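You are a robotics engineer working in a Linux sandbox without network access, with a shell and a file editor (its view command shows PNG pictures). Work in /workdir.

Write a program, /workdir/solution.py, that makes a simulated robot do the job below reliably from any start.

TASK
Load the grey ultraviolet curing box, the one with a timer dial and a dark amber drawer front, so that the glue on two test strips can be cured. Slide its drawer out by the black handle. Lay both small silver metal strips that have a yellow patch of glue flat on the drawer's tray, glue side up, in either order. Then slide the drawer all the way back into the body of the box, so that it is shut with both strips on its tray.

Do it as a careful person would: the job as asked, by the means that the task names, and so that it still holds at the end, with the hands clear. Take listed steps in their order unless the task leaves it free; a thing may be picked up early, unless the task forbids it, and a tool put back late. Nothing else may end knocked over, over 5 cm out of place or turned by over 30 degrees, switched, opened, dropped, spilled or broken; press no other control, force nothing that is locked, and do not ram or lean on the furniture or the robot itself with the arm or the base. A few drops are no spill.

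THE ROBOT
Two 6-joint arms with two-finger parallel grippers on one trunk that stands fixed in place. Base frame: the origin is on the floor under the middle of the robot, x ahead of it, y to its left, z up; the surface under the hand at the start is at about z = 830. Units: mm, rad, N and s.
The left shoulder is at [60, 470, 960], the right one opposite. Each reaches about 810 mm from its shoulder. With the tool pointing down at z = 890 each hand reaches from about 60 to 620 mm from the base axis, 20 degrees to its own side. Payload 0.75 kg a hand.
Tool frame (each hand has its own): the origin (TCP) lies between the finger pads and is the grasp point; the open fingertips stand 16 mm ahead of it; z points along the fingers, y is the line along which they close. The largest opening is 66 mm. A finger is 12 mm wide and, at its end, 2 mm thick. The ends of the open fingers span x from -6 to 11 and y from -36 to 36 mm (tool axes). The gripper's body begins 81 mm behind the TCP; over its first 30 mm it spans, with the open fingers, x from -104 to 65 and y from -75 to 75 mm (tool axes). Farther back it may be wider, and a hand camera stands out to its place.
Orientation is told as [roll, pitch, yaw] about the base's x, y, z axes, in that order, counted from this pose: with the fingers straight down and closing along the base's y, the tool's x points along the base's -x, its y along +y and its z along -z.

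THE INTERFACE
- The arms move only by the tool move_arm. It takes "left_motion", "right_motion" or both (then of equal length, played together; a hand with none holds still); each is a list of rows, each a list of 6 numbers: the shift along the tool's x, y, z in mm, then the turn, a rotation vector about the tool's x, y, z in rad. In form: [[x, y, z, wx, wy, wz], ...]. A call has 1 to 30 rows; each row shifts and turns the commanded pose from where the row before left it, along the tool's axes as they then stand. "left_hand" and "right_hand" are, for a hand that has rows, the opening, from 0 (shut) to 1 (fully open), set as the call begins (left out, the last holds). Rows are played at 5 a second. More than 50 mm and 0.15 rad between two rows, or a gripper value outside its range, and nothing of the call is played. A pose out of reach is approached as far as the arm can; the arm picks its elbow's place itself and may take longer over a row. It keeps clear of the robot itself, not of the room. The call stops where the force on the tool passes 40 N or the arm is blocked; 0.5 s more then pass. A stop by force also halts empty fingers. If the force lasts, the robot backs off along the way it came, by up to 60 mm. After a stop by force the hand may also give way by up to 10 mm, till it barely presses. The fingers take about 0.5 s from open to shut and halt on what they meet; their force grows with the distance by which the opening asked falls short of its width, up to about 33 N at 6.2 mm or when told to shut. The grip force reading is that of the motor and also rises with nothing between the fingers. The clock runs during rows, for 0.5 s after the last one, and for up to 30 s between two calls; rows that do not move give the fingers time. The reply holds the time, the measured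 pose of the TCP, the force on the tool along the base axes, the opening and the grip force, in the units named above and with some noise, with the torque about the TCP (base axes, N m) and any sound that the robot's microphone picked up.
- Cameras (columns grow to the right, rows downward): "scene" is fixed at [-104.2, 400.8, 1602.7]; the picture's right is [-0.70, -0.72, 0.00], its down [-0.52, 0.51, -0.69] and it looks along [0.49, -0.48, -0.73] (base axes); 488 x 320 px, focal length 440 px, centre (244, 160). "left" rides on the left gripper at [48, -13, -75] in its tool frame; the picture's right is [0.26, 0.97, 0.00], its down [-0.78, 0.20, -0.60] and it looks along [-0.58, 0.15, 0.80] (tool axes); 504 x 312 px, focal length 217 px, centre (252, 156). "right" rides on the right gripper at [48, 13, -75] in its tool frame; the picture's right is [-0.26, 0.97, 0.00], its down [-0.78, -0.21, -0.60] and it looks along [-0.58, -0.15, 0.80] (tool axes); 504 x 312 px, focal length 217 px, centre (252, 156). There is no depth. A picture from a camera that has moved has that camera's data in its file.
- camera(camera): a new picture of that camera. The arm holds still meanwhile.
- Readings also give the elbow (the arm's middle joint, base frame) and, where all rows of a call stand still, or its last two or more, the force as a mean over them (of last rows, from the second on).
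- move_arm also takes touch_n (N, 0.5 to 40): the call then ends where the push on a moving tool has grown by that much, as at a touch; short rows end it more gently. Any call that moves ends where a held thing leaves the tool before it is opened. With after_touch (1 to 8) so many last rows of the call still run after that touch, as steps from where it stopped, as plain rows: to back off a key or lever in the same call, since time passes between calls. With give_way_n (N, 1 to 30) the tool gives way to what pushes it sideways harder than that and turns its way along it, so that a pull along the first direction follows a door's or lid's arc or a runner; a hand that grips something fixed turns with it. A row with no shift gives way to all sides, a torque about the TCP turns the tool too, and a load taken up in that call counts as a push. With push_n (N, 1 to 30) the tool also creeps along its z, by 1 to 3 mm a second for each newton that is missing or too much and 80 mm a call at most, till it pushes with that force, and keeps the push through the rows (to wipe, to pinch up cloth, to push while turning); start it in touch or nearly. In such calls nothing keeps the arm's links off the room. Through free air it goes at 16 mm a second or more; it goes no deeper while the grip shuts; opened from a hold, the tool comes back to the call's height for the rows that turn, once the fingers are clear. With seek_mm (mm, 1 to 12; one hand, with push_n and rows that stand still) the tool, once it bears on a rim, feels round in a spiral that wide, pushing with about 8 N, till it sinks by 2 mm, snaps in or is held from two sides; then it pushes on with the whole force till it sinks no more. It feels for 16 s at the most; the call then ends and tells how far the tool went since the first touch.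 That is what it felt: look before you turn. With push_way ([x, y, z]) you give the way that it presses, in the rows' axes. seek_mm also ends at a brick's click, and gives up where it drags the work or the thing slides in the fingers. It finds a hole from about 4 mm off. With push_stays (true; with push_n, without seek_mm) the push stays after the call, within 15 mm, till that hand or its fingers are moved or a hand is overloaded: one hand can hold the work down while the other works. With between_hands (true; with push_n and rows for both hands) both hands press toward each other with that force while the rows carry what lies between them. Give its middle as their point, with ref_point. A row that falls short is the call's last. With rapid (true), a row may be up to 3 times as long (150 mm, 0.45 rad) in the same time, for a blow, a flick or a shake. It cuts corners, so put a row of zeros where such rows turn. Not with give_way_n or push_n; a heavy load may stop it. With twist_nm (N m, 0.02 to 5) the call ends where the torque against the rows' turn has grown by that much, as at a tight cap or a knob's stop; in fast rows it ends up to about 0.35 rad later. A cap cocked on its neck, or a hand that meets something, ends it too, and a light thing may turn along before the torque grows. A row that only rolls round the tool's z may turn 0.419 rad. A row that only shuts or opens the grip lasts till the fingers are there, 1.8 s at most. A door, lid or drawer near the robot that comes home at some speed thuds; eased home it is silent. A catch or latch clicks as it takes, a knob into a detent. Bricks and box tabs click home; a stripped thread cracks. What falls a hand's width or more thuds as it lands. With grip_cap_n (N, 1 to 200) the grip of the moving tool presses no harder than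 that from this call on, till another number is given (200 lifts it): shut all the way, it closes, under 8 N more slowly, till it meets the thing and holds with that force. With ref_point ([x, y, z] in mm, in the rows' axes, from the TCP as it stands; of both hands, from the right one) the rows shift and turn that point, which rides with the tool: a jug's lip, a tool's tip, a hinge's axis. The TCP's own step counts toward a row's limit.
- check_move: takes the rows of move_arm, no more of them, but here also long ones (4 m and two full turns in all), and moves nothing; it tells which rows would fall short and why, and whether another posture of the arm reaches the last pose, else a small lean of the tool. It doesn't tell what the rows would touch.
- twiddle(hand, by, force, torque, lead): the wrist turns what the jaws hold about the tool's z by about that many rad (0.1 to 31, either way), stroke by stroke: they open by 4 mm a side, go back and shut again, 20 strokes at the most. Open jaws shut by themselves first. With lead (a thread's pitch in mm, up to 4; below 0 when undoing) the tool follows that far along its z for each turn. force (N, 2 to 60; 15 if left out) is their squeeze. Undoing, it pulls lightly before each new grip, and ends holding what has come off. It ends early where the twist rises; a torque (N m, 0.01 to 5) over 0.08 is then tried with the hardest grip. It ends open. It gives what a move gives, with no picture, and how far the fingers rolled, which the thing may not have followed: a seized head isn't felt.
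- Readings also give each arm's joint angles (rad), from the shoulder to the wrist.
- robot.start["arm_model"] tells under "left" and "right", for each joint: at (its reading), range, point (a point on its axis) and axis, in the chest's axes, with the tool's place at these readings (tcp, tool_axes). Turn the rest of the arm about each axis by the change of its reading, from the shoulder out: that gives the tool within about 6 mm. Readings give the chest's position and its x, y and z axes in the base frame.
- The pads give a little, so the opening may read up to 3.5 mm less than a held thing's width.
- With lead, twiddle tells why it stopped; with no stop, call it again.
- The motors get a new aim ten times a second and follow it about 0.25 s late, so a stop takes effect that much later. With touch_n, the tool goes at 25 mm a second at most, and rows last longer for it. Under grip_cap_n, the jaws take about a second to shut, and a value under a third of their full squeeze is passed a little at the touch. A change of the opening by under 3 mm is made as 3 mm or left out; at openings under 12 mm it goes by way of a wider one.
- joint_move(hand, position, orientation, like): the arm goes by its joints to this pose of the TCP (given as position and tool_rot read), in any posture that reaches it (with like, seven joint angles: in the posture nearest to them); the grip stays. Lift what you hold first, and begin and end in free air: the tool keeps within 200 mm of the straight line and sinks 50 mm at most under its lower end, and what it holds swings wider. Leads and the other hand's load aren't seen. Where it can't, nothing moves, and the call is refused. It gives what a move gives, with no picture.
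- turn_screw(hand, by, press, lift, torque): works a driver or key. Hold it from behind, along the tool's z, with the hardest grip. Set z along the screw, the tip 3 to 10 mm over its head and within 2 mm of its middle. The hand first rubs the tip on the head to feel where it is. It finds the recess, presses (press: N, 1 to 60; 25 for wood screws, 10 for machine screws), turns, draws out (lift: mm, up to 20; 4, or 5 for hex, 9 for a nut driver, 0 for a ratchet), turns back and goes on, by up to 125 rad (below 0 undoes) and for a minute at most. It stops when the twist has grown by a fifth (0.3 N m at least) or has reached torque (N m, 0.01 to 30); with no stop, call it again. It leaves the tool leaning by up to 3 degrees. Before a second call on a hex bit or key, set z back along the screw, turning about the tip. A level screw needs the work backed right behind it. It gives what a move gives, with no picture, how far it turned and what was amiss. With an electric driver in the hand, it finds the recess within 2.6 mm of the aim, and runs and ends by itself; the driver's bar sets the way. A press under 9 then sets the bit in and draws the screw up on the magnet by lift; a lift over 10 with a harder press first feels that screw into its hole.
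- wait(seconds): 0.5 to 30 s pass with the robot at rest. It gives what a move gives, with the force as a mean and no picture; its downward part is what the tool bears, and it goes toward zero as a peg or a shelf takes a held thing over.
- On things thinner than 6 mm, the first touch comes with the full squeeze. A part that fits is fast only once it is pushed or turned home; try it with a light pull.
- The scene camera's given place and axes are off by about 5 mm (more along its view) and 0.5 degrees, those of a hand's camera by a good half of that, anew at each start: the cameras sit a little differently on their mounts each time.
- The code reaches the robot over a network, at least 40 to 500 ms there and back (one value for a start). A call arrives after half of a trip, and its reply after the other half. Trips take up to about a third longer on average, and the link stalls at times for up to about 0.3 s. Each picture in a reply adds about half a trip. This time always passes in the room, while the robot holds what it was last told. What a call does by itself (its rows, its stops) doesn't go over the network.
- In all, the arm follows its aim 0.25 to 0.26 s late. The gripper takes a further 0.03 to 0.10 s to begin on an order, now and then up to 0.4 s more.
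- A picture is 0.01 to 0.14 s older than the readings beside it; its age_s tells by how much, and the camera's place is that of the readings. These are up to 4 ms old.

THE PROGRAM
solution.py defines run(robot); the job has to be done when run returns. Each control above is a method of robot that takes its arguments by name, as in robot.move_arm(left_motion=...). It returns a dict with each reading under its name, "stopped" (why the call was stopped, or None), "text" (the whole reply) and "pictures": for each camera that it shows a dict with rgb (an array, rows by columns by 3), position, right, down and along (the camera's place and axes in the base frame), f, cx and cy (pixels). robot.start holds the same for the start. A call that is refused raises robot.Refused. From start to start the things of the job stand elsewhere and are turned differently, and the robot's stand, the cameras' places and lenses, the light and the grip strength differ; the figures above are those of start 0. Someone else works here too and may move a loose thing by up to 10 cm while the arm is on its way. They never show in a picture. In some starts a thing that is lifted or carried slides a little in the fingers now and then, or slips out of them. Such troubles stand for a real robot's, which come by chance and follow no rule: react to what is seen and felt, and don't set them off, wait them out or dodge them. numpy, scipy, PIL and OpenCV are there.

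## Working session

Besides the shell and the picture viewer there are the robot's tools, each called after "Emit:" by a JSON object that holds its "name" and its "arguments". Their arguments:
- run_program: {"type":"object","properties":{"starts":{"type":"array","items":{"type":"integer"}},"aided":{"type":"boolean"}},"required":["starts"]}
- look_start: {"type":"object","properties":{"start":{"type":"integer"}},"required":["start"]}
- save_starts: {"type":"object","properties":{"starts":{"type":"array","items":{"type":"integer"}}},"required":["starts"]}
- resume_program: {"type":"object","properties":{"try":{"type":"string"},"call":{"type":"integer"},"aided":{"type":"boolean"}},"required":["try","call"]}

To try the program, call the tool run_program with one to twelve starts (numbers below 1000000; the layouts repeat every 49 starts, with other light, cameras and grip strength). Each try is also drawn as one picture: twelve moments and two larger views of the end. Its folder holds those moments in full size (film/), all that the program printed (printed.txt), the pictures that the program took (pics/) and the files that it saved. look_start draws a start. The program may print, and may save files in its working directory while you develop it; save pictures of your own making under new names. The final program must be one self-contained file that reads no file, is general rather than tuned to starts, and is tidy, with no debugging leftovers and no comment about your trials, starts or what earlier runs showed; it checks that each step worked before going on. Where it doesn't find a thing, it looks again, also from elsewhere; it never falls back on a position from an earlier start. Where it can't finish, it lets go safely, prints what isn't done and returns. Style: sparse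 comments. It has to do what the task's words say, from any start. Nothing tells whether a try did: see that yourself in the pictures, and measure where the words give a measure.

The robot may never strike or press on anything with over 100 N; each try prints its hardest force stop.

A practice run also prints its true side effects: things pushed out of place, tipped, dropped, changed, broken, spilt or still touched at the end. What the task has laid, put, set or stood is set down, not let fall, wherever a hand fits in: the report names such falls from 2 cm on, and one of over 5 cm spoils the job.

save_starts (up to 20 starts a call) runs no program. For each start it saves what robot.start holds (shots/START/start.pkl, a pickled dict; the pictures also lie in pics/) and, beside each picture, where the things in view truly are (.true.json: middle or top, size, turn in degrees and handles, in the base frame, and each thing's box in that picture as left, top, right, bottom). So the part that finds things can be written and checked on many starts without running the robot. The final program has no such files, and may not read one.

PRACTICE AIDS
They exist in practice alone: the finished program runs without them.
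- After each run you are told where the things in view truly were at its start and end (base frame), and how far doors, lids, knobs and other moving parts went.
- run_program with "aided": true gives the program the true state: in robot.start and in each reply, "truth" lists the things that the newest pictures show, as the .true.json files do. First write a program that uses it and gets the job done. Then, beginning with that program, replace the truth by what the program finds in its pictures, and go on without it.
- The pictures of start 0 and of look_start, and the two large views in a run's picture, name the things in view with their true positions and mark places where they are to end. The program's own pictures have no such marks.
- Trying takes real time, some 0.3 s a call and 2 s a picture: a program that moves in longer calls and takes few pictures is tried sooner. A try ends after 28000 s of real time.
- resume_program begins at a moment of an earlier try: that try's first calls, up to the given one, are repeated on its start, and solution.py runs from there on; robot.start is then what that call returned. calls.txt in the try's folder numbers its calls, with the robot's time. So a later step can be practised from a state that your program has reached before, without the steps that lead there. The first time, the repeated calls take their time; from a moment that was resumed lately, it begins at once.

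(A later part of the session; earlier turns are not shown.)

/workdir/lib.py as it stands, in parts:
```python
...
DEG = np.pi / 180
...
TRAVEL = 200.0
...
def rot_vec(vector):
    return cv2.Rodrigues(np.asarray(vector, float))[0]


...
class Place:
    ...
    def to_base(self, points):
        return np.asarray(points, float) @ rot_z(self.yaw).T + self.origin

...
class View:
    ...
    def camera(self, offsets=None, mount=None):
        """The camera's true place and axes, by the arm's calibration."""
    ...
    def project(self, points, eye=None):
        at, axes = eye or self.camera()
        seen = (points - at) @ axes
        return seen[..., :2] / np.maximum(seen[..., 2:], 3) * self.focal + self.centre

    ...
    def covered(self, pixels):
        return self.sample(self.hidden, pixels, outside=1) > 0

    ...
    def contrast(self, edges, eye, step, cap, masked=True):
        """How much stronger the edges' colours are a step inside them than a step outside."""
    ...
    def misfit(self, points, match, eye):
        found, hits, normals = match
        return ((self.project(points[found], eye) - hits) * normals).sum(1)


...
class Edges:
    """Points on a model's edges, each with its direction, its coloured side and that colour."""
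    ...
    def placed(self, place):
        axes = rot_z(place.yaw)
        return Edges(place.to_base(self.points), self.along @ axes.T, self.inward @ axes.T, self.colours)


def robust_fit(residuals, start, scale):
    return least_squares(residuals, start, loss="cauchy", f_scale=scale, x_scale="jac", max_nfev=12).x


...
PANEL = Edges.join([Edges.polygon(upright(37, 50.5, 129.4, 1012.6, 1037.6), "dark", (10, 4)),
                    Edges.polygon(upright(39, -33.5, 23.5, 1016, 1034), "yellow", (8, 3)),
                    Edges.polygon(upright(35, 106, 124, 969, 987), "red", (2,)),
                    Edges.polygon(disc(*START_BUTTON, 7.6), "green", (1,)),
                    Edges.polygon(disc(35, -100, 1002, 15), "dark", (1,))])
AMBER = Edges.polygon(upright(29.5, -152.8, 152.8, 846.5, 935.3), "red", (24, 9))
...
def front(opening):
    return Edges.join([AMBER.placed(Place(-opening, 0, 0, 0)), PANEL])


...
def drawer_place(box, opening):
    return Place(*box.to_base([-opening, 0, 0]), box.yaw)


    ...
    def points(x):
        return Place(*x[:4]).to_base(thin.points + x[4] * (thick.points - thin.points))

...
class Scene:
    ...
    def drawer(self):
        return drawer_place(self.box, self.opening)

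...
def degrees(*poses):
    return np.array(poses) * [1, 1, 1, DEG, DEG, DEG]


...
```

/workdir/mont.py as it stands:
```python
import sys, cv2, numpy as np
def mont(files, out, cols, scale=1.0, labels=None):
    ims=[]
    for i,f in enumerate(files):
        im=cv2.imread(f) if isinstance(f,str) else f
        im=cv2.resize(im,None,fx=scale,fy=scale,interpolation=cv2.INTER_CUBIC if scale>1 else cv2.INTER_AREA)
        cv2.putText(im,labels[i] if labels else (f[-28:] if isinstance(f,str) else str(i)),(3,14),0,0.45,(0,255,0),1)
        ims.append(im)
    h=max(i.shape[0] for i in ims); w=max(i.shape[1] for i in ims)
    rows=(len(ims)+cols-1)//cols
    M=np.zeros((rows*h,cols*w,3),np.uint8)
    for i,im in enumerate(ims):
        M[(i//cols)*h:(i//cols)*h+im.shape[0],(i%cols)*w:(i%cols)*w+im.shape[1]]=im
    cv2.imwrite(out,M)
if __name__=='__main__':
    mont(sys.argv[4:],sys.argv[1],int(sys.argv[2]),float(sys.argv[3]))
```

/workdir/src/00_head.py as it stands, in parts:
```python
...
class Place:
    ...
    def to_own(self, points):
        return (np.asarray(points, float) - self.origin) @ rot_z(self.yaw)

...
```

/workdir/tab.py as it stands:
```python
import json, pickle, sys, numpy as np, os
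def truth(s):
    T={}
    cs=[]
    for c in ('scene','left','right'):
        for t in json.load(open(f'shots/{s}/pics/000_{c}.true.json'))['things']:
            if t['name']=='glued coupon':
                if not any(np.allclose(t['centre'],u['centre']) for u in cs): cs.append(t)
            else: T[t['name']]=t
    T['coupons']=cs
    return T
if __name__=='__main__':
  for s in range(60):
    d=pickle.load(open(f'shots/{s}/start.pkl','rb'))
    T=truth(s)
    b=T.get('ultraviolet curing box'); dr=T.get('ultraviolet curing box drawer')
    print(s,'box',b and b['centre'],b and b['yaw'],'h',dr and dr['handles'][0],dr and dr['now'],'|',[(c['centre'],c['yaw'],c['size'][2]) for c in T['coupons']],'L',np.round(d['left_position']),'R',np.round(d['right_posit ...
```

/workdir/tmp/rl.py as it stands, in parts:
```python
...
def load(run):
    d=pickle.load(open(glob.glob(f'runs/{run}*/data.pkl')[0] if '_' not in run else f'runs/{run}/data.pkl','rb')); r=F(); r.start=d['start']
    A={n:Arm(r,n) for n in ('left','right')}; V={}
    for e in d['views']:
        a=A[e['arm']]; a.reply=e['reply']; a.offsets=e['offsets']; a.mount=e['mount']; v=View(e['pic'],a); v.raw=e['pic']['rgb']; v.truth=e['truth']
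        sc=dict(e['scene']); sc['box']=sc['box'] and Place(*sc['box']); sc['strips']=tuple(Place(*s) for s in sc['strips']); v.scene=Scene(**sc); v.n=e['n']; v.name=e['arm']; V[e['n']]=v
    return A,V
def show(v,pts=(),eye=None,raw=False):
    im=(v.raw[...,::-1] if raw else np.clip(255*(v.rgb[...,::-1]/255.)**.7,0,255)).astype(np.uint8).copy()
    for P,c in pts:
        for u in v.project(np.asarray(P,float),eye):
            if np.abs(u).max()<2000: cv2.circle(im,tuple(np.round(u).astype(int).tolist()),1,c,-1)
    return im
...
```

```bash
cd /workdir && cat tmp/d5.py; cat tmp/lg.sh; tmp/lg.sh 025_start106 200 | tail -60; cat exp/dev.py
```

```text
from rl import *
for run in sys.argv[1:]:
    A,V=load(run); o=[]
    for n,v in V.items():
        if v.name=='left' and v.scene.surveyed and abs(v.scene.drawer.to_own(v.camera()[0])[0]+120)<60:
            o.append((n,[(lambda r:r and round(float(r),1))(drawer_opening(v,v.scene.box,np.clip(v.scene.opening+e,0,200))) for e in (0,-8,-20,8,20,50)]))
    print(run,*o,sep='\n  ')
#!/bin/bash
grep -h "SHIFT\|STOP\|touch\|grip.* right 0 \|seen .*'\|PULL\|LETGO\|NOWAY\|^box\|analyser" runs/$1/log.txt | sed 's/stopped in row//; s/(right hand): the force on the tool passed its limit.*/F/; s/hints [0-9]* //; s/\.0//g' | cut -c1-150 | head -${2:-60}
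box (462 93 0 -1) [True, True, True, True, True] [-0.8 -0.3 -0.4  1.  -2.8  1.4] [ 0.2  0.6 -0.6 -2.8  2.2 -4.2]
analyser [array([   1.9, -446.7,  906. ])]
  seen 16 ['(490 -233 830 -77)'] [([359, -254, 834], 113), ([492, -227, 835], -76)]
  seen 20 ['(358 -259 830 111)', '(495 -234 830 -77)'] [([359, -254, 834], 113), ([492, -227, 835], -76)]
PULL 32 199 200
SHIFT 37 open46 (358 -259 830 111) -> (395 54 862 -131) [366 -281 832 -69 22 0] [410 72 864 49 22 0] 3
  seen 38 ['(358 -261 830 112)'] [([359, -254, 834], 113), ([492, -227, 835], -76)]
  touch 45 aim -1 [0.1 0.7 0.6] [1.2, 3.9, 11.9]
  grip 46 right 0 24
  touch 57 aim 1 [0.1 0.9 2.2] [7.2, 11.3, 5]
  seen 61 ['(396 56 862 -130)'] [([393, 59, 866], -130), ([492, -227, 835], -76)]
SHIFT 63 open46 (495 -234 830 -77) -> (427 18 862 49) [491 -217 832 -77 22 0] [415 4 864 49 22 0] 3
  seen 67 ['(564 -249 830 -73)'] [([393, 59, 866], -130), ([563, -241, 835], -72)]
SHIFT 73 open59 (564 -249 830 -73) -> (446 -237 830 -46) [562 -236 833 -41 36 0] [435 -225 833 -46 36 0] 2
  seen 74 ['(563 -251 830 -74)'] [([393, 59, 866], -130), ([563, -241, 835], -72)]
  touch 81 aim -1 [-0.5  1.7 -0.1] [0, 0.1, 8.6]
  grip 82 right 0 24
  touch 91 aim -1 [ 1.7 -0.8  0.7] [1.6, 2.1, 8.6]
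  seen 95 ['(452 -240 830 -44)'] [([393, 59, 866], -130), ([453, -233, 835], -43)]
SHIFT 96 open46 (452 -240 830 -44) -> (435 24 862 49) [440 -229 832 -44 30 0] [424 11 864 49 30 0] 3
  seen 97 ['(452 -240 830 -44)'] [([393, 59, 866], -130), ([453, -233, 835], -43)]
  touch 104 aim -1 [-1.7  0.9  0.2] [2.1, 5.8, 11.1]
  grip 105 right 0 24
  touch 114 aim 1 [ 0.8 -1.   0.5] [-5.8, -7, 6]
  seen 118 ['(436 21 862 49)'] [([393, 59, 866], -130), ([436, 29, 867], 49)]
  seen 121 ['(395 56 862 -130)', '(444 26 862 50)'] [([393, 59, 866], -130), ([436, 29, 867], 49)]
PULL 130 0 0
  STOP 139  6 (left hand): the force on the tool passed its limit at 40 N (the readings
PULL 141 0 0.2
PULL 150 0 0
PULL 159 0 0


# ---- dev only
import pickle, time, json
np.set_printoptions(precision=1, suppress=True, linewidth=190)
LOG = []
def log(*a):
    LOG.append(' '.join(str(x) for x in a))
def fmt(p):
    return None if p is None else '(%.0f %.0f %.0f %.0f)' % (p.x, p.y, p.z, np.degrees(wrap(p.yaw)))
def fp(p):
    return '[' + ' '.join('%.0f' % v for v in np.r_[p[:3], np.degrees(p[3:])]) + ']'
class Rec:
    def __init__(s, robot):
        s._r = robot; s.start = robot.start; s.Refused = robot.Refused; s.n = 0; s.views = []; s.truth = robot.start.get('truth'); s.stops = []; s.calls = []; s.pics = 0
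    def __getattr__(s, name):
        f = getattr(s._r, name)
        def g(**k):
            o = f(**k); s.n += 1; s.last = o; s.calls.append((name, k, {a: b for a, b in o.items() if a not in ('pictures', 'truth')})); s.pics += name == 'camera'
            if o.get('truth') and name == 'camera': s.truth = o['truth']
            if o.get('stopped'): log('  STOP', s.n, o['stopped'][:90]); s.stops.append('F' if 'force' in o['stopped'] else 'slip' if 'left the tool' in o['stopped'] else o['stopped'][:70])
            for key in o:
                if 'sound' in key and o[key]: log('  SOUND', s.n, o[key])
            return o
        return g
def spy(cls, name, before=None, after=None):
    f = getattr(cls, name)
    def g(*a, **k):
        if before: before(*a, **k)
        o = f(*a, **k)
        if after: after(o, *a, **k)
        return o
    setattr(cls, name, g)
final_run = run
def run(robot):
    r = Rec(robot); J = []; S = []; t0 = time.process_time()
    def tr():
        return [(t['centre'], t['yaw']) for t in r.truth or [] if t['name'] == 'glued coupon']
    spy(Job, 'do', before=J.append)
    def pic(v, job, arm):
        r.views.append(dict(n=r.n, arm=arm.name, pic=r.last['pictures'][arm.name], reply={k: x for k, x in arm.reply.items() if k != 'pictures'}, offsets=arm.offsets, mount=arm.mount, scene=replace(job.scene).__dict__ | dict(box=job.scene.box and astuple(job.scene.box), strips=[astuple(s) for s in job.scene.strips]), truth=r.truth))
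        v.n = r.n; log(' pic', r.n, arm.name, fp(arm.pose))
    spy(Job, 'picture', after=pic)
    spy(Job, 'go', after=lambda o, job, arm, pose, *a: o or log(' NOWAY', r.n, arm.name, fp(arm.pose), fp(pose)))
    spy(Job, 'locate_box', after=lambda o, job: log('box', fmt(job.scene.box), [bool(v.panel) for v in job.views], np.degrees(job.left.offsets), np.degrees(job.right.offsets)))
    spy(Job, 'locate_analyser', after=lambda o, job: log('analyser', [job.scene.box.to_own(b) for b in job.scene.buttons]))
    spy(Scene, 'notice_strips', after=lambda o, sc, v: log('  seen', getattr(v, 'n', 0), [fmt(s) for s in o], 'hints', len(sc.hints), tr() if getattr(v, 'n', 0) == r.n else ''))
    sa = strip_at
    def strip_at2(v, p, l):
        o = sa(v, p, l); log('   fit', fmt(o[0]), '%.2f' % o[1], 'd%.0f' % np.linalg.norm(v.camera()[0] - p)); return o
    globals()['strip_at'] = strip_at2
    def sh(job, arm, m):
        log('SHIFT', r.n, 'open%.0f' % m.opening, fmt(m.strip), '->', fmt(m.target), fp(m.start), fp(m.end), len(m.way or []))
    spy(Job, 'shift', before=sh)
    spy(Job, 'drag', before=lambda job, arm, m, s: S.append('h' if abs(m.strip.to_own(m.start[:3])[1]) > 15 else 'd'))
    spy(Job, 'carry', before=lambda job, arm, m, s: S.append(('G' if m.strip.to_own(m.start[:3])[0] > 0 else '') + ('T' if on_tray(m.target) else 'r' if m.opening < 47 else 'k%.0f' % ((m.opening - 46) / 24 / DEG))))
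    spy(Job, 'let_go', before=lambda *a: (S.append('LETGO'), log(' LETGO', r.n)))
    spy(Job, 'inspect', before=lambda job, p, *a: (S.append('i'), log(' inspect', p)))
    spy(Job, 'pull', before=lambda job, arm, goal: S.append('O' if goal else 'S'), after=lambda o, job, arm, goal: log('PULL', r.n, goal, '%.1f' % job.scene.opening))
    do_ = drawer_opening
    def do2(v, b, e):
        o = do_(v, b, e); log(' drawer', o and round(o, 1), [t.get('now') for t in r.truth or [] if t['name'].endswith('box drawer')]); S.append('(%s)' % ('-' if o is None else '%.0f' % o)); return o
    globals()['drawer_opening'] = do2
    spy(Job, 'box_moved', after=lambda o, job: S.append('BOXMOVED' if o else 'boxsame'))
    jd = Job.do
    def jd2(job):
        try: jd(job)
        except Exception:
            import traceback; log(traceback.format_exc()); raise
    Job.do = jd2
    spy(Arm, 'touch_down', after=lambda o, arm, p: log('  touch', r.n, 'aim %.0f' % (o[2] - p[2]), arm.tip - p[:3], arm.reply[arm.name + '_contact_force']))
    spy(Arm, 'settle', before=lambda arm, p: log('  presettle', r.n, arm.tip - p[:3], 'bend %.0f' % np.degrees(arm.joints[2])))
    spy(Arm, 'grip', after=lambda o, arm, w: log('  grip', r.n, arm.name, w, o))
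    try:
        final_run(r)
    finally:
        open('log.txt', 'w').write('\n'.join(LOG) + '\n')
        pickle.dump(dict(calls=r.calls, views=r.views, start=r.start), open('data.pkl', 'wb'))
        print(' '.join(S), '| on', [fmt(job.scene.drawer.__class__(*job.scene.drawer.to_own(s.origin), s.yaw)) for job in J for s in job.scene.strips], 'calls', r.n, 'pics', r.pics, 'cpu %.0f' % (time.process_time() - t0), ' '.join(r.stops))
```

```bash
cd /workdir && cat src/40_strip.py src/50_room.py
```

```text
# A strip's own x runs along it, toward the glue.
STRIP_CORNERS = np.array([(x, y, 0.0) for x in (-40, 40) for y in (-12.5, 12.5)])
STRIP_THICKNESS = 3.5
GLUE = np.array([20.3, 0.0, 6.5])
GOOD_FIT = 0.6


def slab_outline(eye, x0, x1, half, z0, z1, colour, counts):
    """The outline of a flat block: its lower edge on the sides that face the eye, else its upper."""
    corners = np.array([(x0, -half, 0), (x1, -half, 0), (x1, half, 0), (x0, half, 0)])
    facing = (eye[1] < -half, eye[0] > x1, eye[1] > half, eye[0] < x0)
    parts = []
    for a, b, near, count in zip(corners, np.roll(corners, -1, 0), facing, counts):
        lift = np.array([0, 0, z0 if near else z1])
        parts.append(Edges.line(a + lift, b + lift, corners.mean(0) + lift, colour, count))
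    return Edges.join(parts)


def strip_edges(eye, shade, glue_top=7.8):
    """The outlines of the bare half and of the glue, for an eye in the strip's own axes."""
    return Edges.join([slab_outline(eye, -40, 3, 12.5, 1.5, 3.1, shade, (9, 0, 9, 6)),
                       slab_outline(eye, 4.9, 35.7, 11.5, 4.2, glue_top, "yellow", (6, 5, 6, 5))])


def patches(view, colour, threshold, z, widths, lengths):
    """The middles of coloured patches that would be of this size if they lay at this height."""
    eye = view.camera()
    for blob in view.blobs(colour, threshold, least=8):
        points = view.on_level(blob, z, eye)
        if not np.isnan(points).any():
            width, length = np.sqrt(12 * np.linalg.eigvalsh(np.cov(points[:, :2].T)).clip(0))
            if widths[0] < width < widths[1] and lengths[0] < length < lengths[1]:
                yield points.mean(0)


def glue_patches(view, level):
    return list(patches(view, "glue", 0.075, level + GLUE[2], (11, 42), (20, 62)))


def fit_strip(view, guess, shade, radii):
    """Fits a strip's outline from a guess: its place and how well its edges fit, from 0 to 1."""
    eye = view.camera()
    own_eye = guess.to_own(eye[0])
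    thin, thick = (strip_edges(own_eye, shade, top) for top in (6.7, 8.9))

    def points(x):
        return Place(*x[:4]).to_base(thin.points + x[4] * (thick.points - thin.points))

    start = x = np.array([guess.x, guess.y, guess.z, guess.yaw, 0.5])
    for radius in radii:
        match = view.match(replace(thin.placed(Place(*x[:4])), points=points(x)), eye, radius, least=0.02)
        prior = radius / 4 / np.array([8, 8, 1.0, 0.15, 0.3])
        x = robust_fit(lambda v: np.r_[view.misfit(points(v), match, eye), (v - start) * prior], x, radius / 4)
    good = match[0].copy()
    good[good] = np.abs(view.misfit(points(x), match, eye)) < 1.3
    seen = ~view.covered(view.project(points(x), eye))
    bare, glue = seen & (thin.colours == shade), seen & (thin.colours != shade)
    if bare.sum() < 14 or glue.sum() < 13 or abs(x[2] - guess.z) > 10:
        return Place(*x[:4]), 0.0
    return Place(*x[:4]), min(good[bare].mean(), good[glue].mean())


def strip_at(view, patch, level):
    """The strip whose glue is at this point, and how well it fits. The tray may be lighter than it."""
    eye = view.camera()
    guesses = []
    for yaw, shade in itertools.product(np.arange(0, 360, 8) * DEG, ("light", "dark")[:1 + (level > BENCH_Z)]):
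        place = Place(*(patch - GLUE[0] * heading(yaw))[:2], level, yaw)
        edges = strip_edges(place.to_own(eye[0]), shade).placed(place)
        guesses.append((view.contrast(edges, eye, 3.5, 0.08), place, shade))
    picked = []
    for _, place, shade in sorted(guesses, key=lambda g: -g[0]):
        if len(picked) < 4 and all(abs(wrap(place.yaw - p.yaw)) > 0.4 or s != shade for p, s in picked):
            picked.append((place, shade))
    radii = np.maximum(np.round(np.array([6, 3, 1.5]) * view.focal / np.linalg.norm(patch - eye[0])), 2)
    return max((fit_strip(view, place, shade, radii) for place, shade in picked), key=lambda fit: fit[1])


@dataclass
class Block:
    """An obstacle in a place's own axes, with the room to leave round it. Supports may be touched."""
    place: Place
    low: tuple
    high: tuple
    margin: float = 6.0
    support: bool = False

    def distance(self, points):
        own = self.place.to_own(points)
        x, y, z = (np.maximum(self.low[i] - own[..., i], own[..., i] - self.high[i]) for i in range(3))
        outside = np.sqrt(np.maximum(x, 0) ** 2 + np.maximum(y, 0) ** 2 + np.maximum(z, 0) ** 2)
        return outside + np.minimum(np.maximum(np.maximum(x, y), z), 0)


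ANALYSER_BUTTON_Z = 906.0
BENCH = Block(Place(0, 0, 0, 0), (-2000, -2000, 0), (2000, 2000, BENCH_Z), 4, True)


def box_blocks(box, opening):
    drawer = drawer_place(box, opening)
    return [Block(box, (38, -160, 0), (340, 160, 1060)),
            Block(box, (21, -118, 984), (40, -82, 1020), 8),
            Block(box, (31, 36, 964), (40, 128, 992), 8),
            Block(drawer, (29, -154, 0), (37, 154, 936), 4),
            Block(drawer, (-5, -55, 884), (30, 55, 896)),
            Block(drawer, (37, -145, 0), (300, 145, TRAY_Z), 5, True)]


def analyser_blocks(button):
    """The white instrument beside the box, from its red button."""
    return [Block(button, (-45, -150, 0), (315, 50, 905), 9),
            Block(button, (35, -138, 0), (315, 38, 985), 9),
            Block(button, (62, -100, 0), (88, 0, 1020), 9)]


def strip_block(strip):
    return Block(strip, (-40, -12.5, -5), (40, 12.5, 10), 3)


def glue_block(strip):
    return Block(strip, (4, -12.5, -5), (40, 12.5, 10), 3, True)


def in_sight(blocks, eye, points):
    """Whether nothing stands between an eye and each point."""
    rays = points[:, None] + np.linspace(0.02, 1, 70)[:, None] * (eye - points)[:, None]
    return np.all([(block.distance(rays) > 0).all(1) for block in blocks if block.high[2] > 20], 0)


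def hand_spheres(opening):
    """The hand's shape as rows of x, y, z and radius, in tool axes."""
    finger = [(-1, 1, 16, 1), (8, 1, 16, 1), (-4, 3, 4, 1), (11, 3, 4, 1), (-9, 4, -10, 2), (14, 8, -10, 2),
              (-16, 8, -32, 5), (20, 6, -32, 5), (14, 24, -32, 5), (-25, 8, -57, 6), (-25, 38, -60, 6),
              (30, 8, -52, 6), (28, 38, -55, 6)]
    fingers = [(x, side * (opening / 2 + y), z, r) for x, y, z, r in finger for side in (-1, 1)]
    rail = [*itertools.product((-32, 32), range(-75, 76, 15), [-81], [3]),
            *itertools.product((-32, 32), (-75, 75), (-96, -111), [3]),
            *itertools.product((-11, 11), (-75, 75), [-81], [3])]
    cameras = [*itertools.product((-106, -70), (-23, 0, 23), (-74, -120), [5]),
               *itertools.product([66], (-30, -10, 10, 30), (-79, -105), [4])]
    return np.array([*fingers, *rail, *cameras, (0, 0, -135, 50), (0, 0, -168, 48), (0, 0, -200, 52)], float)


class Room:
    """The obstacles round an arm whose hand has a given opening and, maybe, a load."""

    def __init__(self, arm, blocks, opening, load=None):
        self.arm, self.blocks, self.loaded = arm, blocks, load is not None
        self.spheres = hand_spheres(opening)
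        if self.loaded:
            self.spheres = np.vstack([self.spheres, np.c_[load, np.full(len(load), 3)]])

    def gaps(self, poses):
        """The room left at each pose: beside things and joint limits, and over supports."""
        q = self.arm.solve(poses)
        beside = 1.5 * self.arm.ease(q) / DEG
        over = np.zeros(len(q))
        near = beside > -15
        elbow, wrist, tcp, axes = self.arm.links(q[near] + self.arm.offsets)
        forearm = wrist[:, None] + np.linspace(0.12, 0.8, 6)[:, None] * (elbow - wrist)[:, None]
        points = np.concatenate([tcp[:, None] + self.spheres[:, :3] @ np.swapaxes(axes, 1, 2), forearm], 1)
        radii = np.r_[self.spheres[:, 3], np.full(6, 46)]
        over[near] = np.inf
        for block in self.blocks:
            gaps = over if block.support else beside
            gaps[near] = np.minimum(gaps[near], (block.distance(points) - radii).min(1) - block.margin)
        return beside, over

    def clearance(self, poses):
        return np.minimum(*self.gaps(np.array(poses)))

    def detours(self, start, goal):
        """Poses to go by: high ones for an empty hand, low ones of the same tilt for a loaded hand."""
        random = np.random.default_rng(0)
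        poses = start + random.uniform(-0.1, 1.1, (500, 1)).clip(0, 1) * (goal - start)
        poses[:, [0, 1, 3]] += random.normal(size=(500, 3)) * random.uniform(0, 1, (500, 1)) * [110, 110, 0.9]
        if self.loaded:
            poses[:, 2] = random.choice([start[2], goal[2]], 500)
        else:
            poses[:, 2] += random.uniform(0, 200, 500)
            poses[::2, 4] = random.uniform(0, 55, 250) * DEG
        return poses

    def route(self, start, goal):
        """The corners of a free way between two poses, or None."""
        ends = self.clearance([start, goal]).clip(-12, 0) - 1

        def roomy(poses):
            need = np.minimum(ends[0] + 0.12 * span(poses, start), ends[1] + 0.12 * span(poses, goal))
            return self.clearance(poses) >= need.clip(max=1 if self.loaded else 14)

        def passable(a, b):
            poses = np.vstack([a, between(a, b, 14)])
            return np.abs(np.diff(self.arm.solve(poses), axis=0)).max() < 0.3 and roomy(poses).all()

        if passable(start, goal):
            return [goal]
        vias = self.detours(start, goal)
        vias = sorted(vias[roomy(vias)], key=lambda v: span(start, v) + span(v, goal))
        firsts, lasts = [], []
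        for via in vias[:60] + vias[60::3]:
            first, last = passable(start, via), passable(via, goal)
            if first and last:
                return [via, goal]
            firsts += [via] * bool(first)
            lasts += [via] * bool(last)
        pairs = sorted(itertools.product(firsts, lasts), key=lambda p: span(start, p[0]) + span(*p) + span(p[1], goal))
        return next(([a, b, goal] for a, b in pairs[:60] + pairs[60:1200:10] if passable(a, b)), None)

    def viewpoints(self, points, distance, earlier):
        """Poses from which the hand's camera sees these points, best first; unlike the earlier ones."""
        target = points.mean(0)
        turns = np.array([0, 25, -25, 50, -50, 80, -80, 110]) * DEG
        poses = np.array([np.r_[target, self.arm.bearing(target) + turn, tilt * DEG, 0]
                          for turn in turns for tilt in (0, 15, 30, 45)])
        rays = tool_frame(poses)[1] @ (TIP - self.arm.camera_at)
        rays /= np.linalg.norm(rays, axis=1, keepdims=True)
        scored = []
        for reach in (1.0, 1.35, 1.8):
            moved = poses - np.c_[reach * distance * rays, np.zeros((len(poses), 3))]
            for pose, ray, gap in zip(moved, rays, self.clearance(moved)):
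                if gap > 8:
                    tcp, axes = tool_frame(pose)
                    eye = tcp + axes @ self.arm.camera_at, axes @ self.arm.camera_axes
                    seen = ~self.arm.open_view.covered(self.arm.open_view.project(points, eye))
                    share = (seen & in_sight(self.blocks, eye[0], points)).mean()
                    likeness = sum(np.exp(-np.sum((ray - other) ** 2) / 0.12) for other in earlier)
                    effort = 15 * reach + 8 * pose[4] + 0.015 * span(pose, self.arm.pose)
                    scored.append((100 * share - 50 * likeness - effort, pose, ray))
        return [entry[1:] for entry in sorted(scored, key=lambda entry: -entry[0])]
```

```bash
cd /workdir && cat tmp/rl.py; grep -h "drawer" runs/025_start106/log.txt; cd tmp && python d5.py 025_start106 025_start105; cd ..; for d in runs/02[1-5]_*; do echo $d $(grep -h "^ drawer" $d/log.txt | awk '{print $2 "/" $3}' | tr -d '[]'); done
```

```text
import sys,pickle,time,glob; sys.path.insert(0,'.')
from lib import *
from mont import mont
import tab
np.set_printoptions(precision=1,suppress=True,linewidth=190)
class F: pass
def load(run):
    d=pickle.load(open(glob.glob(f'runs/{run}*/data.pkl')[0] if '_' not in run else f'runs/{run}/data.pkl','rb')); r=F(); r.start=d['start']
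    A={n:Arm(r,n) for n in ('left','right')}; V={}
    for e in d['views']:
        a=A[e['arm']]; a.reply=e['reply']; a.offsets=e['offsets']; a.mount=e['mount']; v=View(e['pic'],a); v.raw=e['pic']['rgb']; v.truth=e['truth']
        sc=dict(e['scene']); sc['box']=sc['box'] and Place(*sc['box']); sc['strips']=tuple(Place(*s) for s in sc['strips']); v.scene=Scene(**sc); v.n=e['n']; v.name=e['arm']; V[e['n']]=v
    return A,V
def show(v,pts=(),eye=None,raw=False):
    im=(v.raw[...,::-1] if raw else np.clip(255*(v.rgb[...,::-1]/255.)**.7,0,255)).astype(np.uint8).copy()
    for P,c in pts:
        for u in v.project(np.asarray(P,float),eye):
            if np.abs(u).max()<2000: cv2.circle(im,tuple(np.round(u).astype(int).tolist()),1,c,-1)
    return im
if __name__=='__main__':
    A,V=load(sys.argv[1]); ns=[int(a) for a in sys.argv[2:]] or list(V)
    mont([show(V[n]) for n in ns],'tmp/m.png',2 if len(ns)<5 else 3 if len(ns)<10 else 4,1 if len(ns)<10 else .7,[f'{n} {V[n].name}' for n in ns])
 drawer 4.4 [0.0]
 drawer 196.2 [198.0]
 drawer 196.7 [198.5]
 drawer 4.2 [0.0]
 drawer 4.1 [0.0]
 drawer 4.9 [0.0]
 drawer 4.5 [0.0]
    elif (self.scene.opening < OPEN / 2 or self.confirm_strips()) and self.slide_drawer(0):
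  File "solution.py", line 1597, in slide_drawer
    raise Stuck("the drawer does not slide " + ("out" if goal else "shut"))
<run_path>.Stuck: the drawer does not slide shut
runs/021_start39 0.5/0.0 199.0/200.0 198.8/200.0 0.9/0.0 0.9/0.0 None/200.0 None/200.0 198.9/200.0 1.1/0.0
runs/021_start4
runs/021_start43 1.1/0.0 198.9/200.0 198.9/200.0 0.5/0.0
runs/021_start6 0.5/0.0 198.7/200.0 198.6/199.9 0.5/0.0
runs/022_start39
runs/023_start24 0.4/0.0 198.5/200.0 199.4/200.0 0.7/0.0
runs/023_start27 1.3/0.0 197.3/200.0 197.8/198.8 1.4/0.0
runs/023_start28 1.6/0.0 198.9/200.0 196.9/200.0 1.5/0.0
runs/023_start3 1.1/0.0 197.8/200.0 197.9/200.0 0.9/0.0
runs/023_start4 1.0/0.0 200.1/200.0 199.3/199.5 0.9/0.0
runs/023_start9 1.4/0.0 199.1/200.0 199.2/200.0 1.0/0.0
runs/024_start24 0.7/0.0 199.1/200.0 198.4/200.0 1.0/0.0
runs/024_start27 0.9/0.0 198.3/200.0 194.1/196.3 0.6/0.0
runs/024_start3 0.7/0.0 197.9/200.0 197.5/200.0 1.1/0.0
runs/024_start4 1.2/0.0 199.9/200.0 195.0/195.3 1.2/0.0
runs/025_start100 1.2/0.0 198.8/200.0 199.0/200.0 0.7/0.0
runs/025_start103 1.3/0.0 199.7/200.0 199.5/199.9 1.0/0.0
runs/025_start105 2.5/0.0 199.3/200.0 198.6/200.0 2.8/0.0
runs/025_start106 4.4/0.0 196.2/198.0 196.7/198.5 4.2/0.0 4.1/0.0 4.9/0.0 4.5/0.0
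runs/025_start108 1.0/0.0 199.3/200.0 199.2/199.7 0.9/0.0
runs/025_start109 0.3/0.0 198.6/200.0 198.8/199.5 0.3/0.0
runs/025_start98 0.7/0.0 199.0/200.0 199.1/200.0 0.5/0.0
runs/025_start99 0.1/0.0 199.1/200.0 198.6/199.9 -0.3/0.0Traceback (most recent call last):
  File "/workdir/tmp/d5.py", line 3, in <module>
    A,V=load(run); o=[]
        ~~~~^^^^^
  File "/workdir/tmp/rl.py", line 8, in load
    d=pickle.load(open(glob.glob(f'runs/{run}*/data.pkl')[0] if '_' not in run else f'runs/{run}/data.pkl','rb')); r=F(); r.start=d['start']
                  ~~~~^^^^^^^^^^^^^^^^^^^^^^^^^^^^^^^^^^^^^^^^^^^^^^^^^^^^^^^^^^^^^^^^^^^^^^^^^^^^^^^^^^^^^^^^^^
FileNotFoundError: [Errno 2] No such file or directory: 'runs/025_start106/data.pkl'
grep: runs/022_start39/log.txt: No such file or directory
```

```bash
cd /workdir && python tmp/d5.py 025_start106 025_start105; grep " pic.*left" runs/025_start106/log.txt; cat > tmp/d6.py <<'E'
from rl import *
out=[];lab=[]
for run in sys.argv[1:]:
    A,V=load(run)
    c=[v for n,v in V.items() if v.name=='left' and v.scene.surveyed and abs(v.scene.drawer.to_own(v.camera()[0])[0]+120)<60]
    v=c[0]
    e=front(0).placed(v.scene.box)
    out.append(cv2.resize(show(v,[(e.points,(0,255,0))]),None,fx=1.5,fy=1.5));lab.append(run)
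mont(out,'tmp/m.png',2,1,lab)
E
python tmp/d6.py 025_start106 025_start105 025_start99 025_start98
```

```text
025_start106
  (23, [4.4, 4.4, 4.4, 3.0, 4.4, 4.4])
  (35, [196.2, 196.2, 196.2, 196.2, 196.2, 196.2])
  (124, [196.7, 196.7, 196.7, 196.7, 196.7, 196.7])
  (133, [4.2, 4.2, 4.2, 4.3, 4.2, 4.2])
  (144, [4.1, 4.1, 4.1, 4.1, 4.1, 4.1])
  (153, [4.9, 4.9, 4.9, 4.9, 4.9, 4.9])
  (162, [4.5, 4.5, 4.5, 4.5, 4.5, 4.5])
025_start105
  (19, [2.5, 2.5, 2.5, 2.5, 2.5, 2.5])
  (28, [199.3, 199.3, 199.3, 199.3, 199.3, 199.3])
  (80, [198.6, 198.6, 198.6, 198.6, 198.6, 198.6])
  (89, [2.8, 2.8, 2.8, 2.8, 2.8, 2.8])
 pic 3 left [258 148 1073 -20 60 0]
 pic 5 left [340 150 994 -16 48 0]
 pic 23 left [402 126 994 -16 32 0]
 pic 35 left [201 129 997 -16 32 0]
 pic 124 left [209 127 998 -16 32 0]
 pic 133 left [402 124 999 -15 32 0]
 pic 144 left [402 124 1001 -16 32 0]
 pic 153 left [402 125 1001 -15 32 0]
 pic 162 left [402 125 1003 -16 32 0]
```

View /workdir/tmp/m.png

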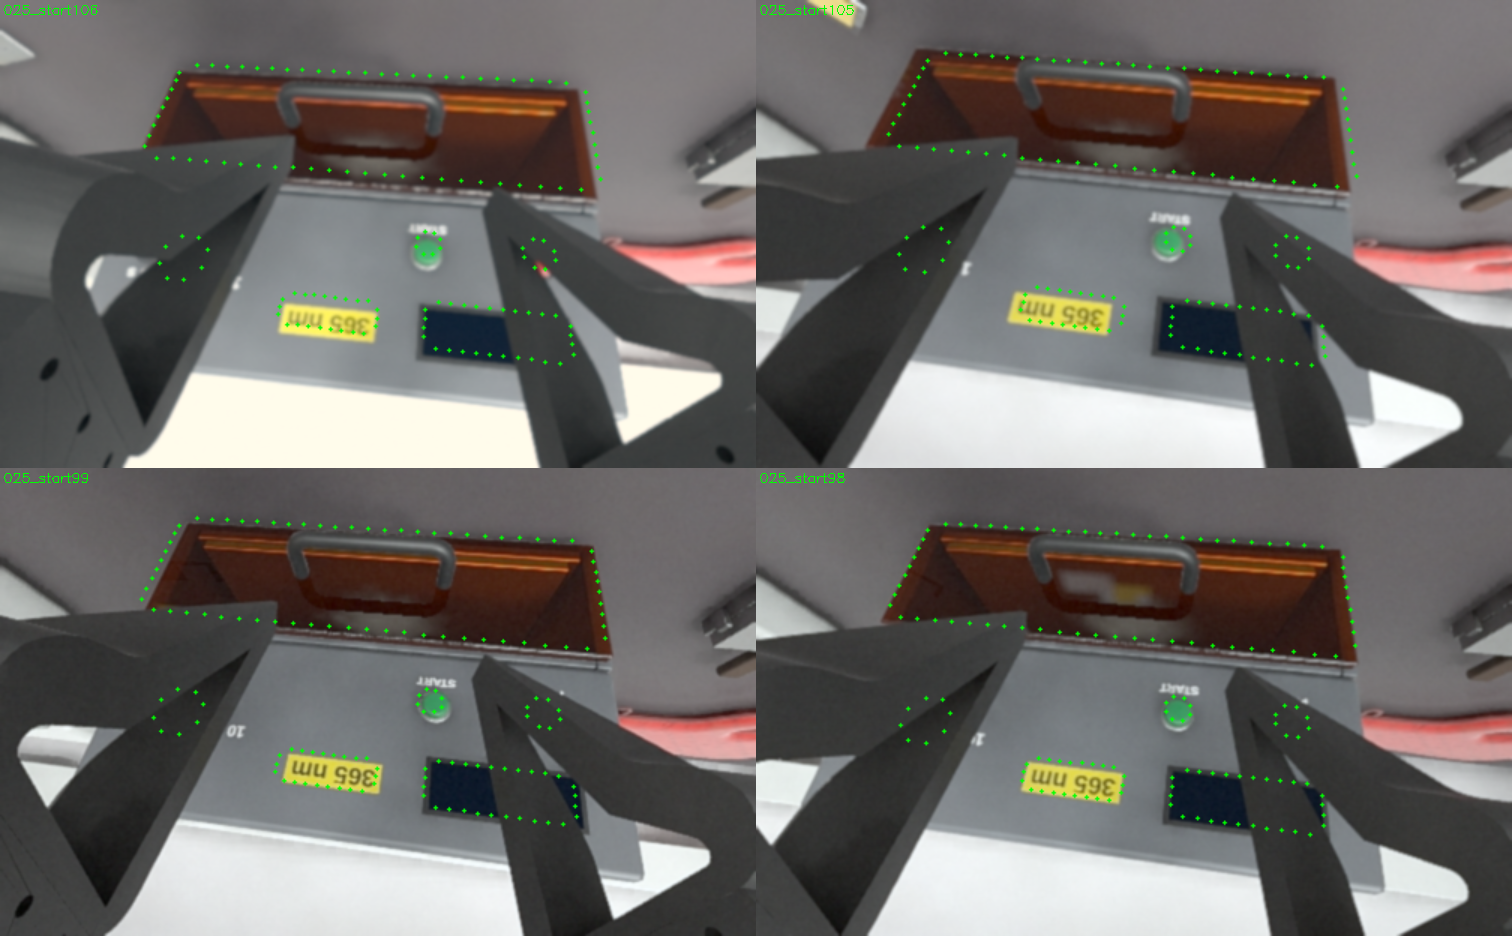

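```bash
cd /workdir && cat > tmp/d7.py <<'E'
from rl import *
import lib
def dop(view, box, expected, pt, pr, radii=(8,5,3,2)):
    at, axes = view.camera()
    def eye(x): return at + x[1:4], rot_vec(x[4:]) @ axes
    def edges(x): return front(x[0]).placed(box)
    def fitted(opening):
        x = np.r_[opening, np.zeros(6)]
        for radius in radii:
            match = view.match(edges(x), eye(x), radius)
            prior = radius / 2 * np.r_[0, np.full(3, 1/pt), np.full(3, 1 / (pr * DEG))]
            x = robust_fit(lambda v: np.r_[view.misfit(edges(v).points, match, eye(v)), v * prior], x, radius / 4)
        good = match[0].copy()
        good[good] = np.abs(view.misfit(edges(x).points, match, eye(x))) < 1.5
        amber, panel = np.split(good, [len(AMBER.points)])
        visible = ~view.covered(view.project(box.to_base(PANEL.points), eye(x)))
        in_place = np.linalg.norm(x[1:4]) < 10 and panel.sum() >= max(15, 0.6 * visible.sum())
        return amber.sum() * in_place, x[0], x
    sharpest = max(np.arange(max(expected - 90, -9), min(expected + 90, TRAVEL + 12), 3),
                   key=lambda d: view.contrast(AMBER.placed(drawer_place(box, d)), (at, axes), 4, 0.25))
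    count, opening,x = max(fitted(sharpest), fitted(expected),key=lambda t:t[:2])
    return (opening if count >= 24 else np.nan),x
cases=[]
for run in sorted(glob.glob('runs/02[1-5]_*/data.pkl')):
    run=run.split('/')[1]
    A,V=load(run)
    for n,v in V.items():
        if v.name=='left' and v.scene.surveyed and abs(v.scene.drawer.to_own(v.camera()[0])[0]+120)<60:
            t=[t.get('now') for t in v.truth or [] if t['name'].endswith('box drawer')]
            if t: cases.append((run,n,v,t[0]))
print(len(cases))
for pt,pr in ((2,.4),(2,1),(2,2),(4,1),(4,2),(3,3),(6,3)):
    R=[dop(v,v.scene.box,v.scene.opening,pt,pr) for _,_,v,t in cases]
    e=np.array([r[0]-c[3] for r,c in zip(R,cases)]); sh=np.array([c[3]<50 for c in cases])
    print(pt,pr,'shut mean %.2f sd %.2f max %.2f min %.2f'%(np.nanmean(e[sh]),np.nanstd(e[sh]),np.nanmax(e[sh]),np.nanmin(e[sh])),'open mean %.2f sd %.2f maxabs %.2f'%(np.nanmean(e[~sh]),np.nanstd(e[~sh]),np.nanmax(np.abs(e[~sh]))),'nan',np.isnan(e).sum(),'maxshift %.1f'%max(np.linalg.norm(r[1][1:4]) for r in R),'maxrot %.1f'%max(np.linalg.norm(r[1][4:])/DEG for r in R))
E
OMP_NUM_THREADS=1 python tmp/d7.py
```

```text
93
2 0.4 shut mean 1.31 sd 1.19 max 4.89 min -0.28 open mean -1.20 sd 0.68 maxabs 3.05 nan 1 maxshift 8.2 maxrot 2.3
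2 1 shut mean 1.33 sd 1.20 max 4.92 min -0.27 open mean -1.14 sd 0.68 maxabs 3.08 nan 1 maxshift 8.2 maxrot 2.3
2 2 shut mean 1.35 sd 1.21 max 4.91 min -0.26 open mean -1.13 sd 0.67 maxabs 3.09 nan 1 maxshift 8.2 maxrot 2.3
4 1 shut mean 1.30 sd 1.27 max 5.15 min -0.19 open mean -1.50 sd 0.61 maxabs 3.04 nan 1 maxshift 8.2 maxrot 2.4
4 2 shut mean 1.32 sd 1.27 max 5.17 min -0.16 open mean -1.48 sd 0.65 maxabs 3.48 nan 1 maxshift 8.2 maxrot 2.4
3 3 shut mean 1.34 sd 1.25 max 5.11 min -0.19 open mean -1.35 sd 0.66 maxabs 3.13 nan 1 maxshift 8.2 maxrot 2.4
6 3 shut mean 1.32 sd 1.31 max 5.31 min -0.11 open mean -1.60 sd 0.70 maxabs 4.03 nan 1 maxshift 8.2 maxrot 2.4
```

```bash
cd /workdir && cat > tmp/d8.py <<'E'
import re
src=open('tmp/d7.py').read().split('cases=[]')[0]
exec(src)
out=[];lab=[]
for run in sys.argv[1:]:
    A,V=load(run)
    v=[v for n,v in V.items() if v.name=='left' and v.scene.surveyed and abs(v.scene.drawer.to_own(v.camera()[0])[0]+120)<60][0]
    o,x=dop(v,v.scene.box,0,2,.4); at,axes=v.camera(); eye=at+x[1:4],rot_vec(x[4:])@axes
    e=front(x[0]).placed(v.scene.box); m=v.match(e,eye,3); r=np.full(len(e.points),np.nan); r[m[0]]=v.misfit(e.points,m,eye)
    print(run,x[:4],np.degrees(x[4:]),'f',v.focal); print(r[:24],r[24:33],r[33:57],r[57:66],r[66:94],r[94:116],sep='\n')
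    im=cv2.resize(show(v),None,fx=4,fy=4,interpolation=cv2.INTER_CUBIC)
    for u in v.project(e.points,eye): cv2.circle(im,tuple(np.round((u+.5)*4-.5).astype(int).tolist()),2,(0,255,0),-1)
    out.append(im[100:1050,300:1750]);lab.append(run)
mont(out,'tmp/m.png',1,.8,lab)
E
python tmp/d8.py 025_start106 025_start99
```

```text
025_start106 [ 4.4 -3.7 -2.9  0.7] [1.1 1.5 0.7] f 217.2
[-0.3 -0.4 -0.5 -0.2 -0.5 -0.3  0.3  1.2  1.5  1.2  1.5  1.2  1.5  1.2  1.5  1.1 -0.3 -0.8 -0.3 -0.2 -0.3 -0.8 -0.3 -0.1]
[ 0.4  0.3  0.3  0.2 -0.  -0.3 -0.4 -0.6 -0.9]
[-0.3  nan  nan  nan  nan -0.4 -0.1  0.3 -0.4  nan  nan  nan -0.  -0.5 -0.4  nan  nan  nan  nan  nan  nan  nan  nan  nan]
[ nan  nan  nan  nan  nan  nan -0.1  0.2  0.3]
[-0.3  0.3  0.1 -0.   nan  nan  nan  nan  nan  nan  nan  nan  nan  nan  nan  nan  nan  nan  nan  0.1  0.   0.  -0.  -0.  -0.3 -0.1 -0.1  0. ]
[-0.1 -0.3 -0.1 -0.2 -0.3 -0.2 -0.2 -0.4 -0.1 -0.1 -0.1 -0.1 -0.2 -0.2 -0.2 -0.1 -0.1 -0.2 -0.2 -0.1  0.   0.1]
025_start99 [ 0.1 -2.2 -2.8  0.3] [ 0.2  0.4 -0.3] f 217.2
[ 0.1 -0.5 -0.1 -0.4 -0.3 -0.1  0.3  nan  nan  nan  nan  nan  nan  nan  nan  nan -0.3  0.1 -0.2 -0.5 -0.1 -0.2 -0.4  0.1]
[-0.1 -0.1  0.   0.1  0.2  0.2  0.1  0.1  0.4]
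[-0.2 -0.   0.   0.3 -0.7  nan -0.4 -0.2  0.2  nan  nan  nan  0.1  0.2  0.  -0.   nan  nan  nan  nan  nan  nan  nan  nan]
[nan nan nan nan nan 0.2 0.3 0.2 0.2]
[0.4 0.3 nan nan nan nan nan nan nan nan nan nan nan nan nan nan nan nan nan nan nan 0.  0.1 0.3 0.1 0.3 0.2 0.1]
[-0.1 -0.3 -0.1 -0.1 -0.1 -0.1 -0.1 -0.1 -0.  -0.   0.2 -0.2 -0.2 -0.3 -0.2 -0.3 -0.4 -0.4 -0.3 -0.2 -0.2 -0.1]
```

View /workdir/tmp/m.png

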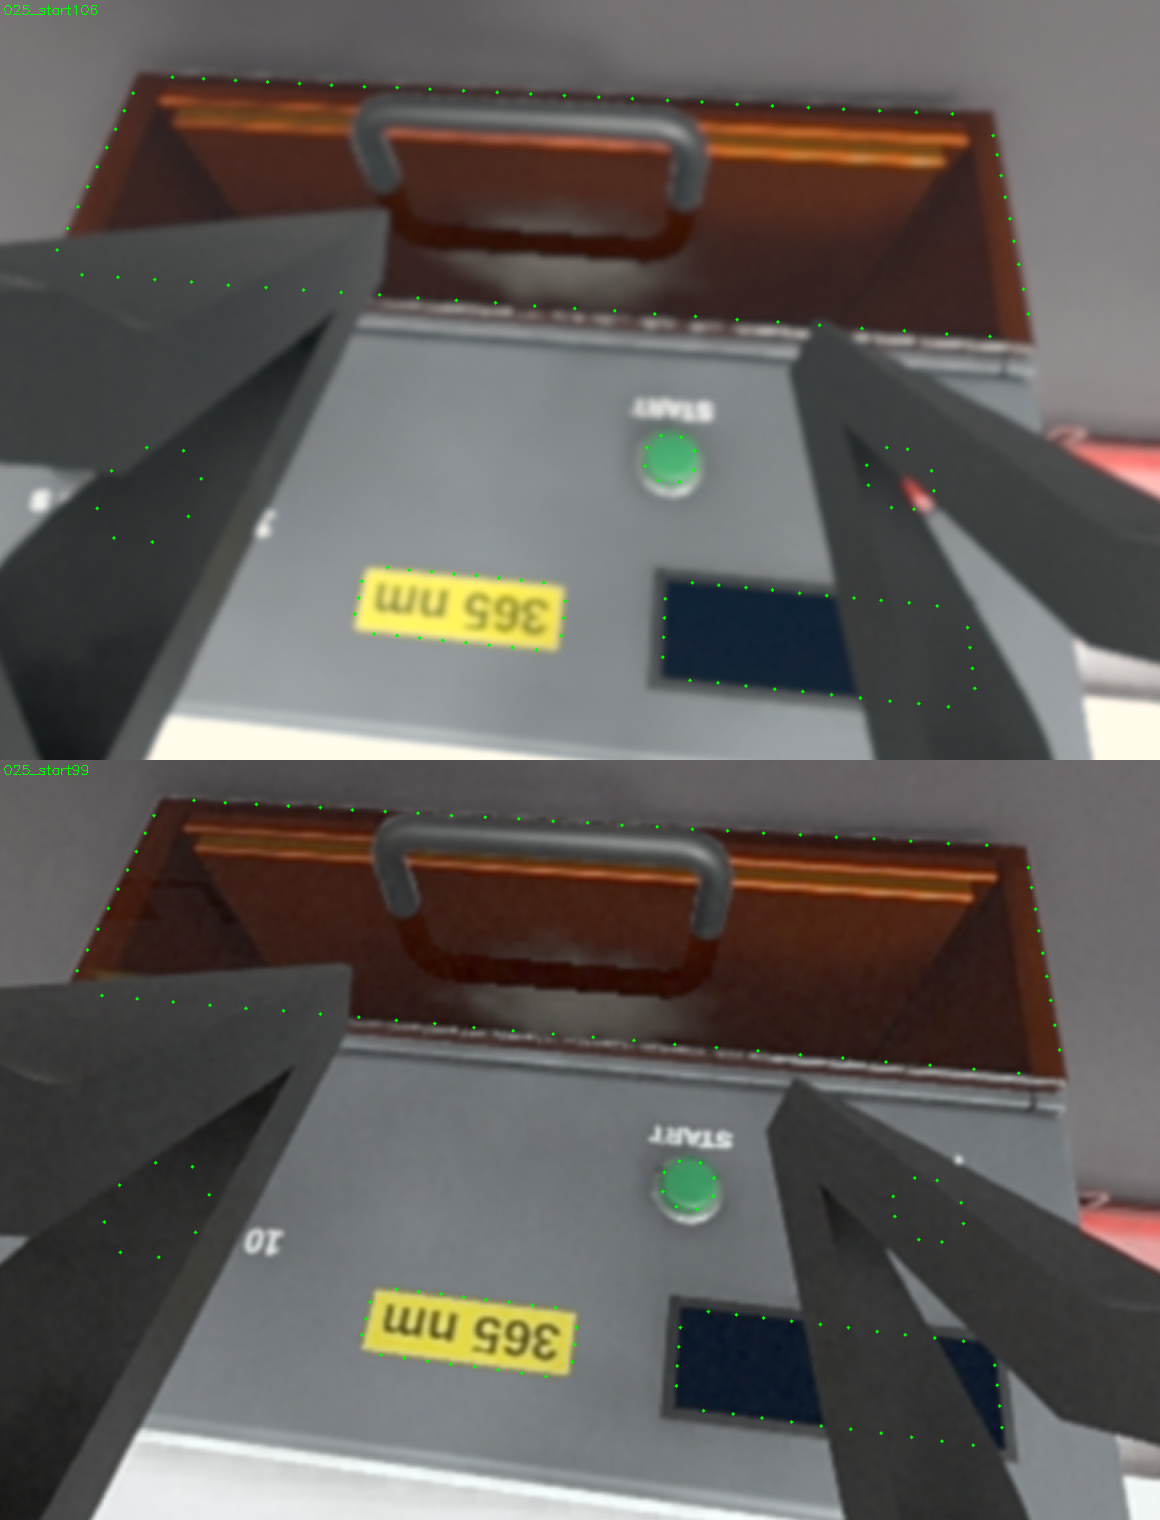

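```bash
cd /workdir && cat > tmp/d9.py <<'E'
src=open('tmp/d7.py').read().split('for pt,pr in')[0]
exec(src)
import lib
full=lib.AMBER
def sub(keep):
    return Edges(*(getattr(full,k)[keep] for k in ("points","along","inward","colours")))
P=full.points
def shift_top(E,dz):
    E=replace(E,points=E.points.copy()); E.points[E.points[:,2]>935,2]+=dz; return E
for name,E in (('full',full),('nohandle',sub(~((P[:,2]<847)&(abs(P[:,1])<66)))),('nohandle,notop',sub(~((P[:,2]<847)&(abs(P[:,1])<66))&(P[:,2]<935))),('nobottom',sub(P[:,2]>847))):
    lib.AMBER=AMBER=E
    R=[dop(v,v.scene.box,v.scene.opening,2,.6) for _,_,v,t in cases]
    e=np.array([r[0]-c[3] for r,c in zip(R,cases)]); sh=np.array([c[3]<50 for c in cases])
    print(name,'shut mean %.2f sd %.2f max %.2f min %.2f'%(np.nanmean(e[sh]),np.nanstd(e[sh]),np.nanmax(e[sh]),np.nanmin(e[sh])),'open mean %.2f sd %.2f maxabs %.2f'%(np.nanmean(e[~sh]),np.nanstd(e[~sh]),np.nanmax(np.abs(e[~sh]))),'nan',np.isnan(e).sum())
    print(e[sh])
E
OMP_NUM_THREADS=1 python tmp/d9.py
```

```text
93
full shut mean 1.31 sd 1.20 max 4.90 min -0.27 open mean -1.17 sd 0.69 maxabs 3.06 nan 1
[ 0.5  1.   1.   1.1  1.1  0.5  0.5  0.5  0.3  0.5  1.3  1.3  1.6  1.5  0.8  0.9  1.   1.   1.4  1.1  0.6  0.9  0.8  0.6  0.7  1.   1.3  1.2  1.3  0.7  1.4  1.   2.6  2.7  4.4  4.2  4.1
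  4.9  4.5  1.   0.9  0.3  0.3  0.7  0.6  0.1 -0.3]
nohandle shut mean 1.35 sd 1.21 max 4.95 min -0.28 open mean -1.19 sd 0.67 maxabs 3.07 nan 1
[ 0.7  1.1  1.1  1.2  1.2  0.6  0.5  0.5  0.3  0.5  1.3  1.3  1.7  1.6  0.9  1.   1.   1.1  1.4  1.1  0.6  0.9  0.8  0.6  0.8  1.1  1.3  1.2  1.3  0.7  1.5  1.   2.6  2.7  4.7  4.2  4.1
  4.9  4.5  1.1  0.9  0.3  0.3  0.7  0.6  0.1 -0.3]
nohandle,notop shut mean 1.37 sd 0.63 max 2.83 min -0.20 open mean -1.20 sd 0.68 maxabs 2.95 nan 2
[ 1.9  2.1  1.4  1.9  1.6  1.2  1.3  1.4  1.6  1.5  1.7  1.6  1.6  1.2  0.8  2.   1.3  1.2  1.   1.   1.7  1.6  1.2  0.8  1.2  2.5  1.9  2.   1.4  1.1  1.8  1.   1.8  1.6  2.8  2.8  1.
  1.4  0.8  1.5  1.1  0.1 -0.   0.8  0.8  0.2 -0.2]
nobottom shut mean 0.81 sd 0.51 max 2.30 min -0.24 open mean -1.23 sd 0.99 maxabs 5.93 nan 16
[ nan  0.7  0.7  nan  nan  nan  0.6  0.7  nan  0.8  1.2  1.2  nan  nan  0.7  0.5  0.9  0.8  1.2  0.9  1.   nan  0.9  0.6  0.5  0.6  0.9  0.9  1.3  0.8  1.3  0.9  2.3  2.2  nan  nan  nan
  nan  nan  nan  nan  0.2  0.1  0.4  0.3  0.1 -0.2]
```

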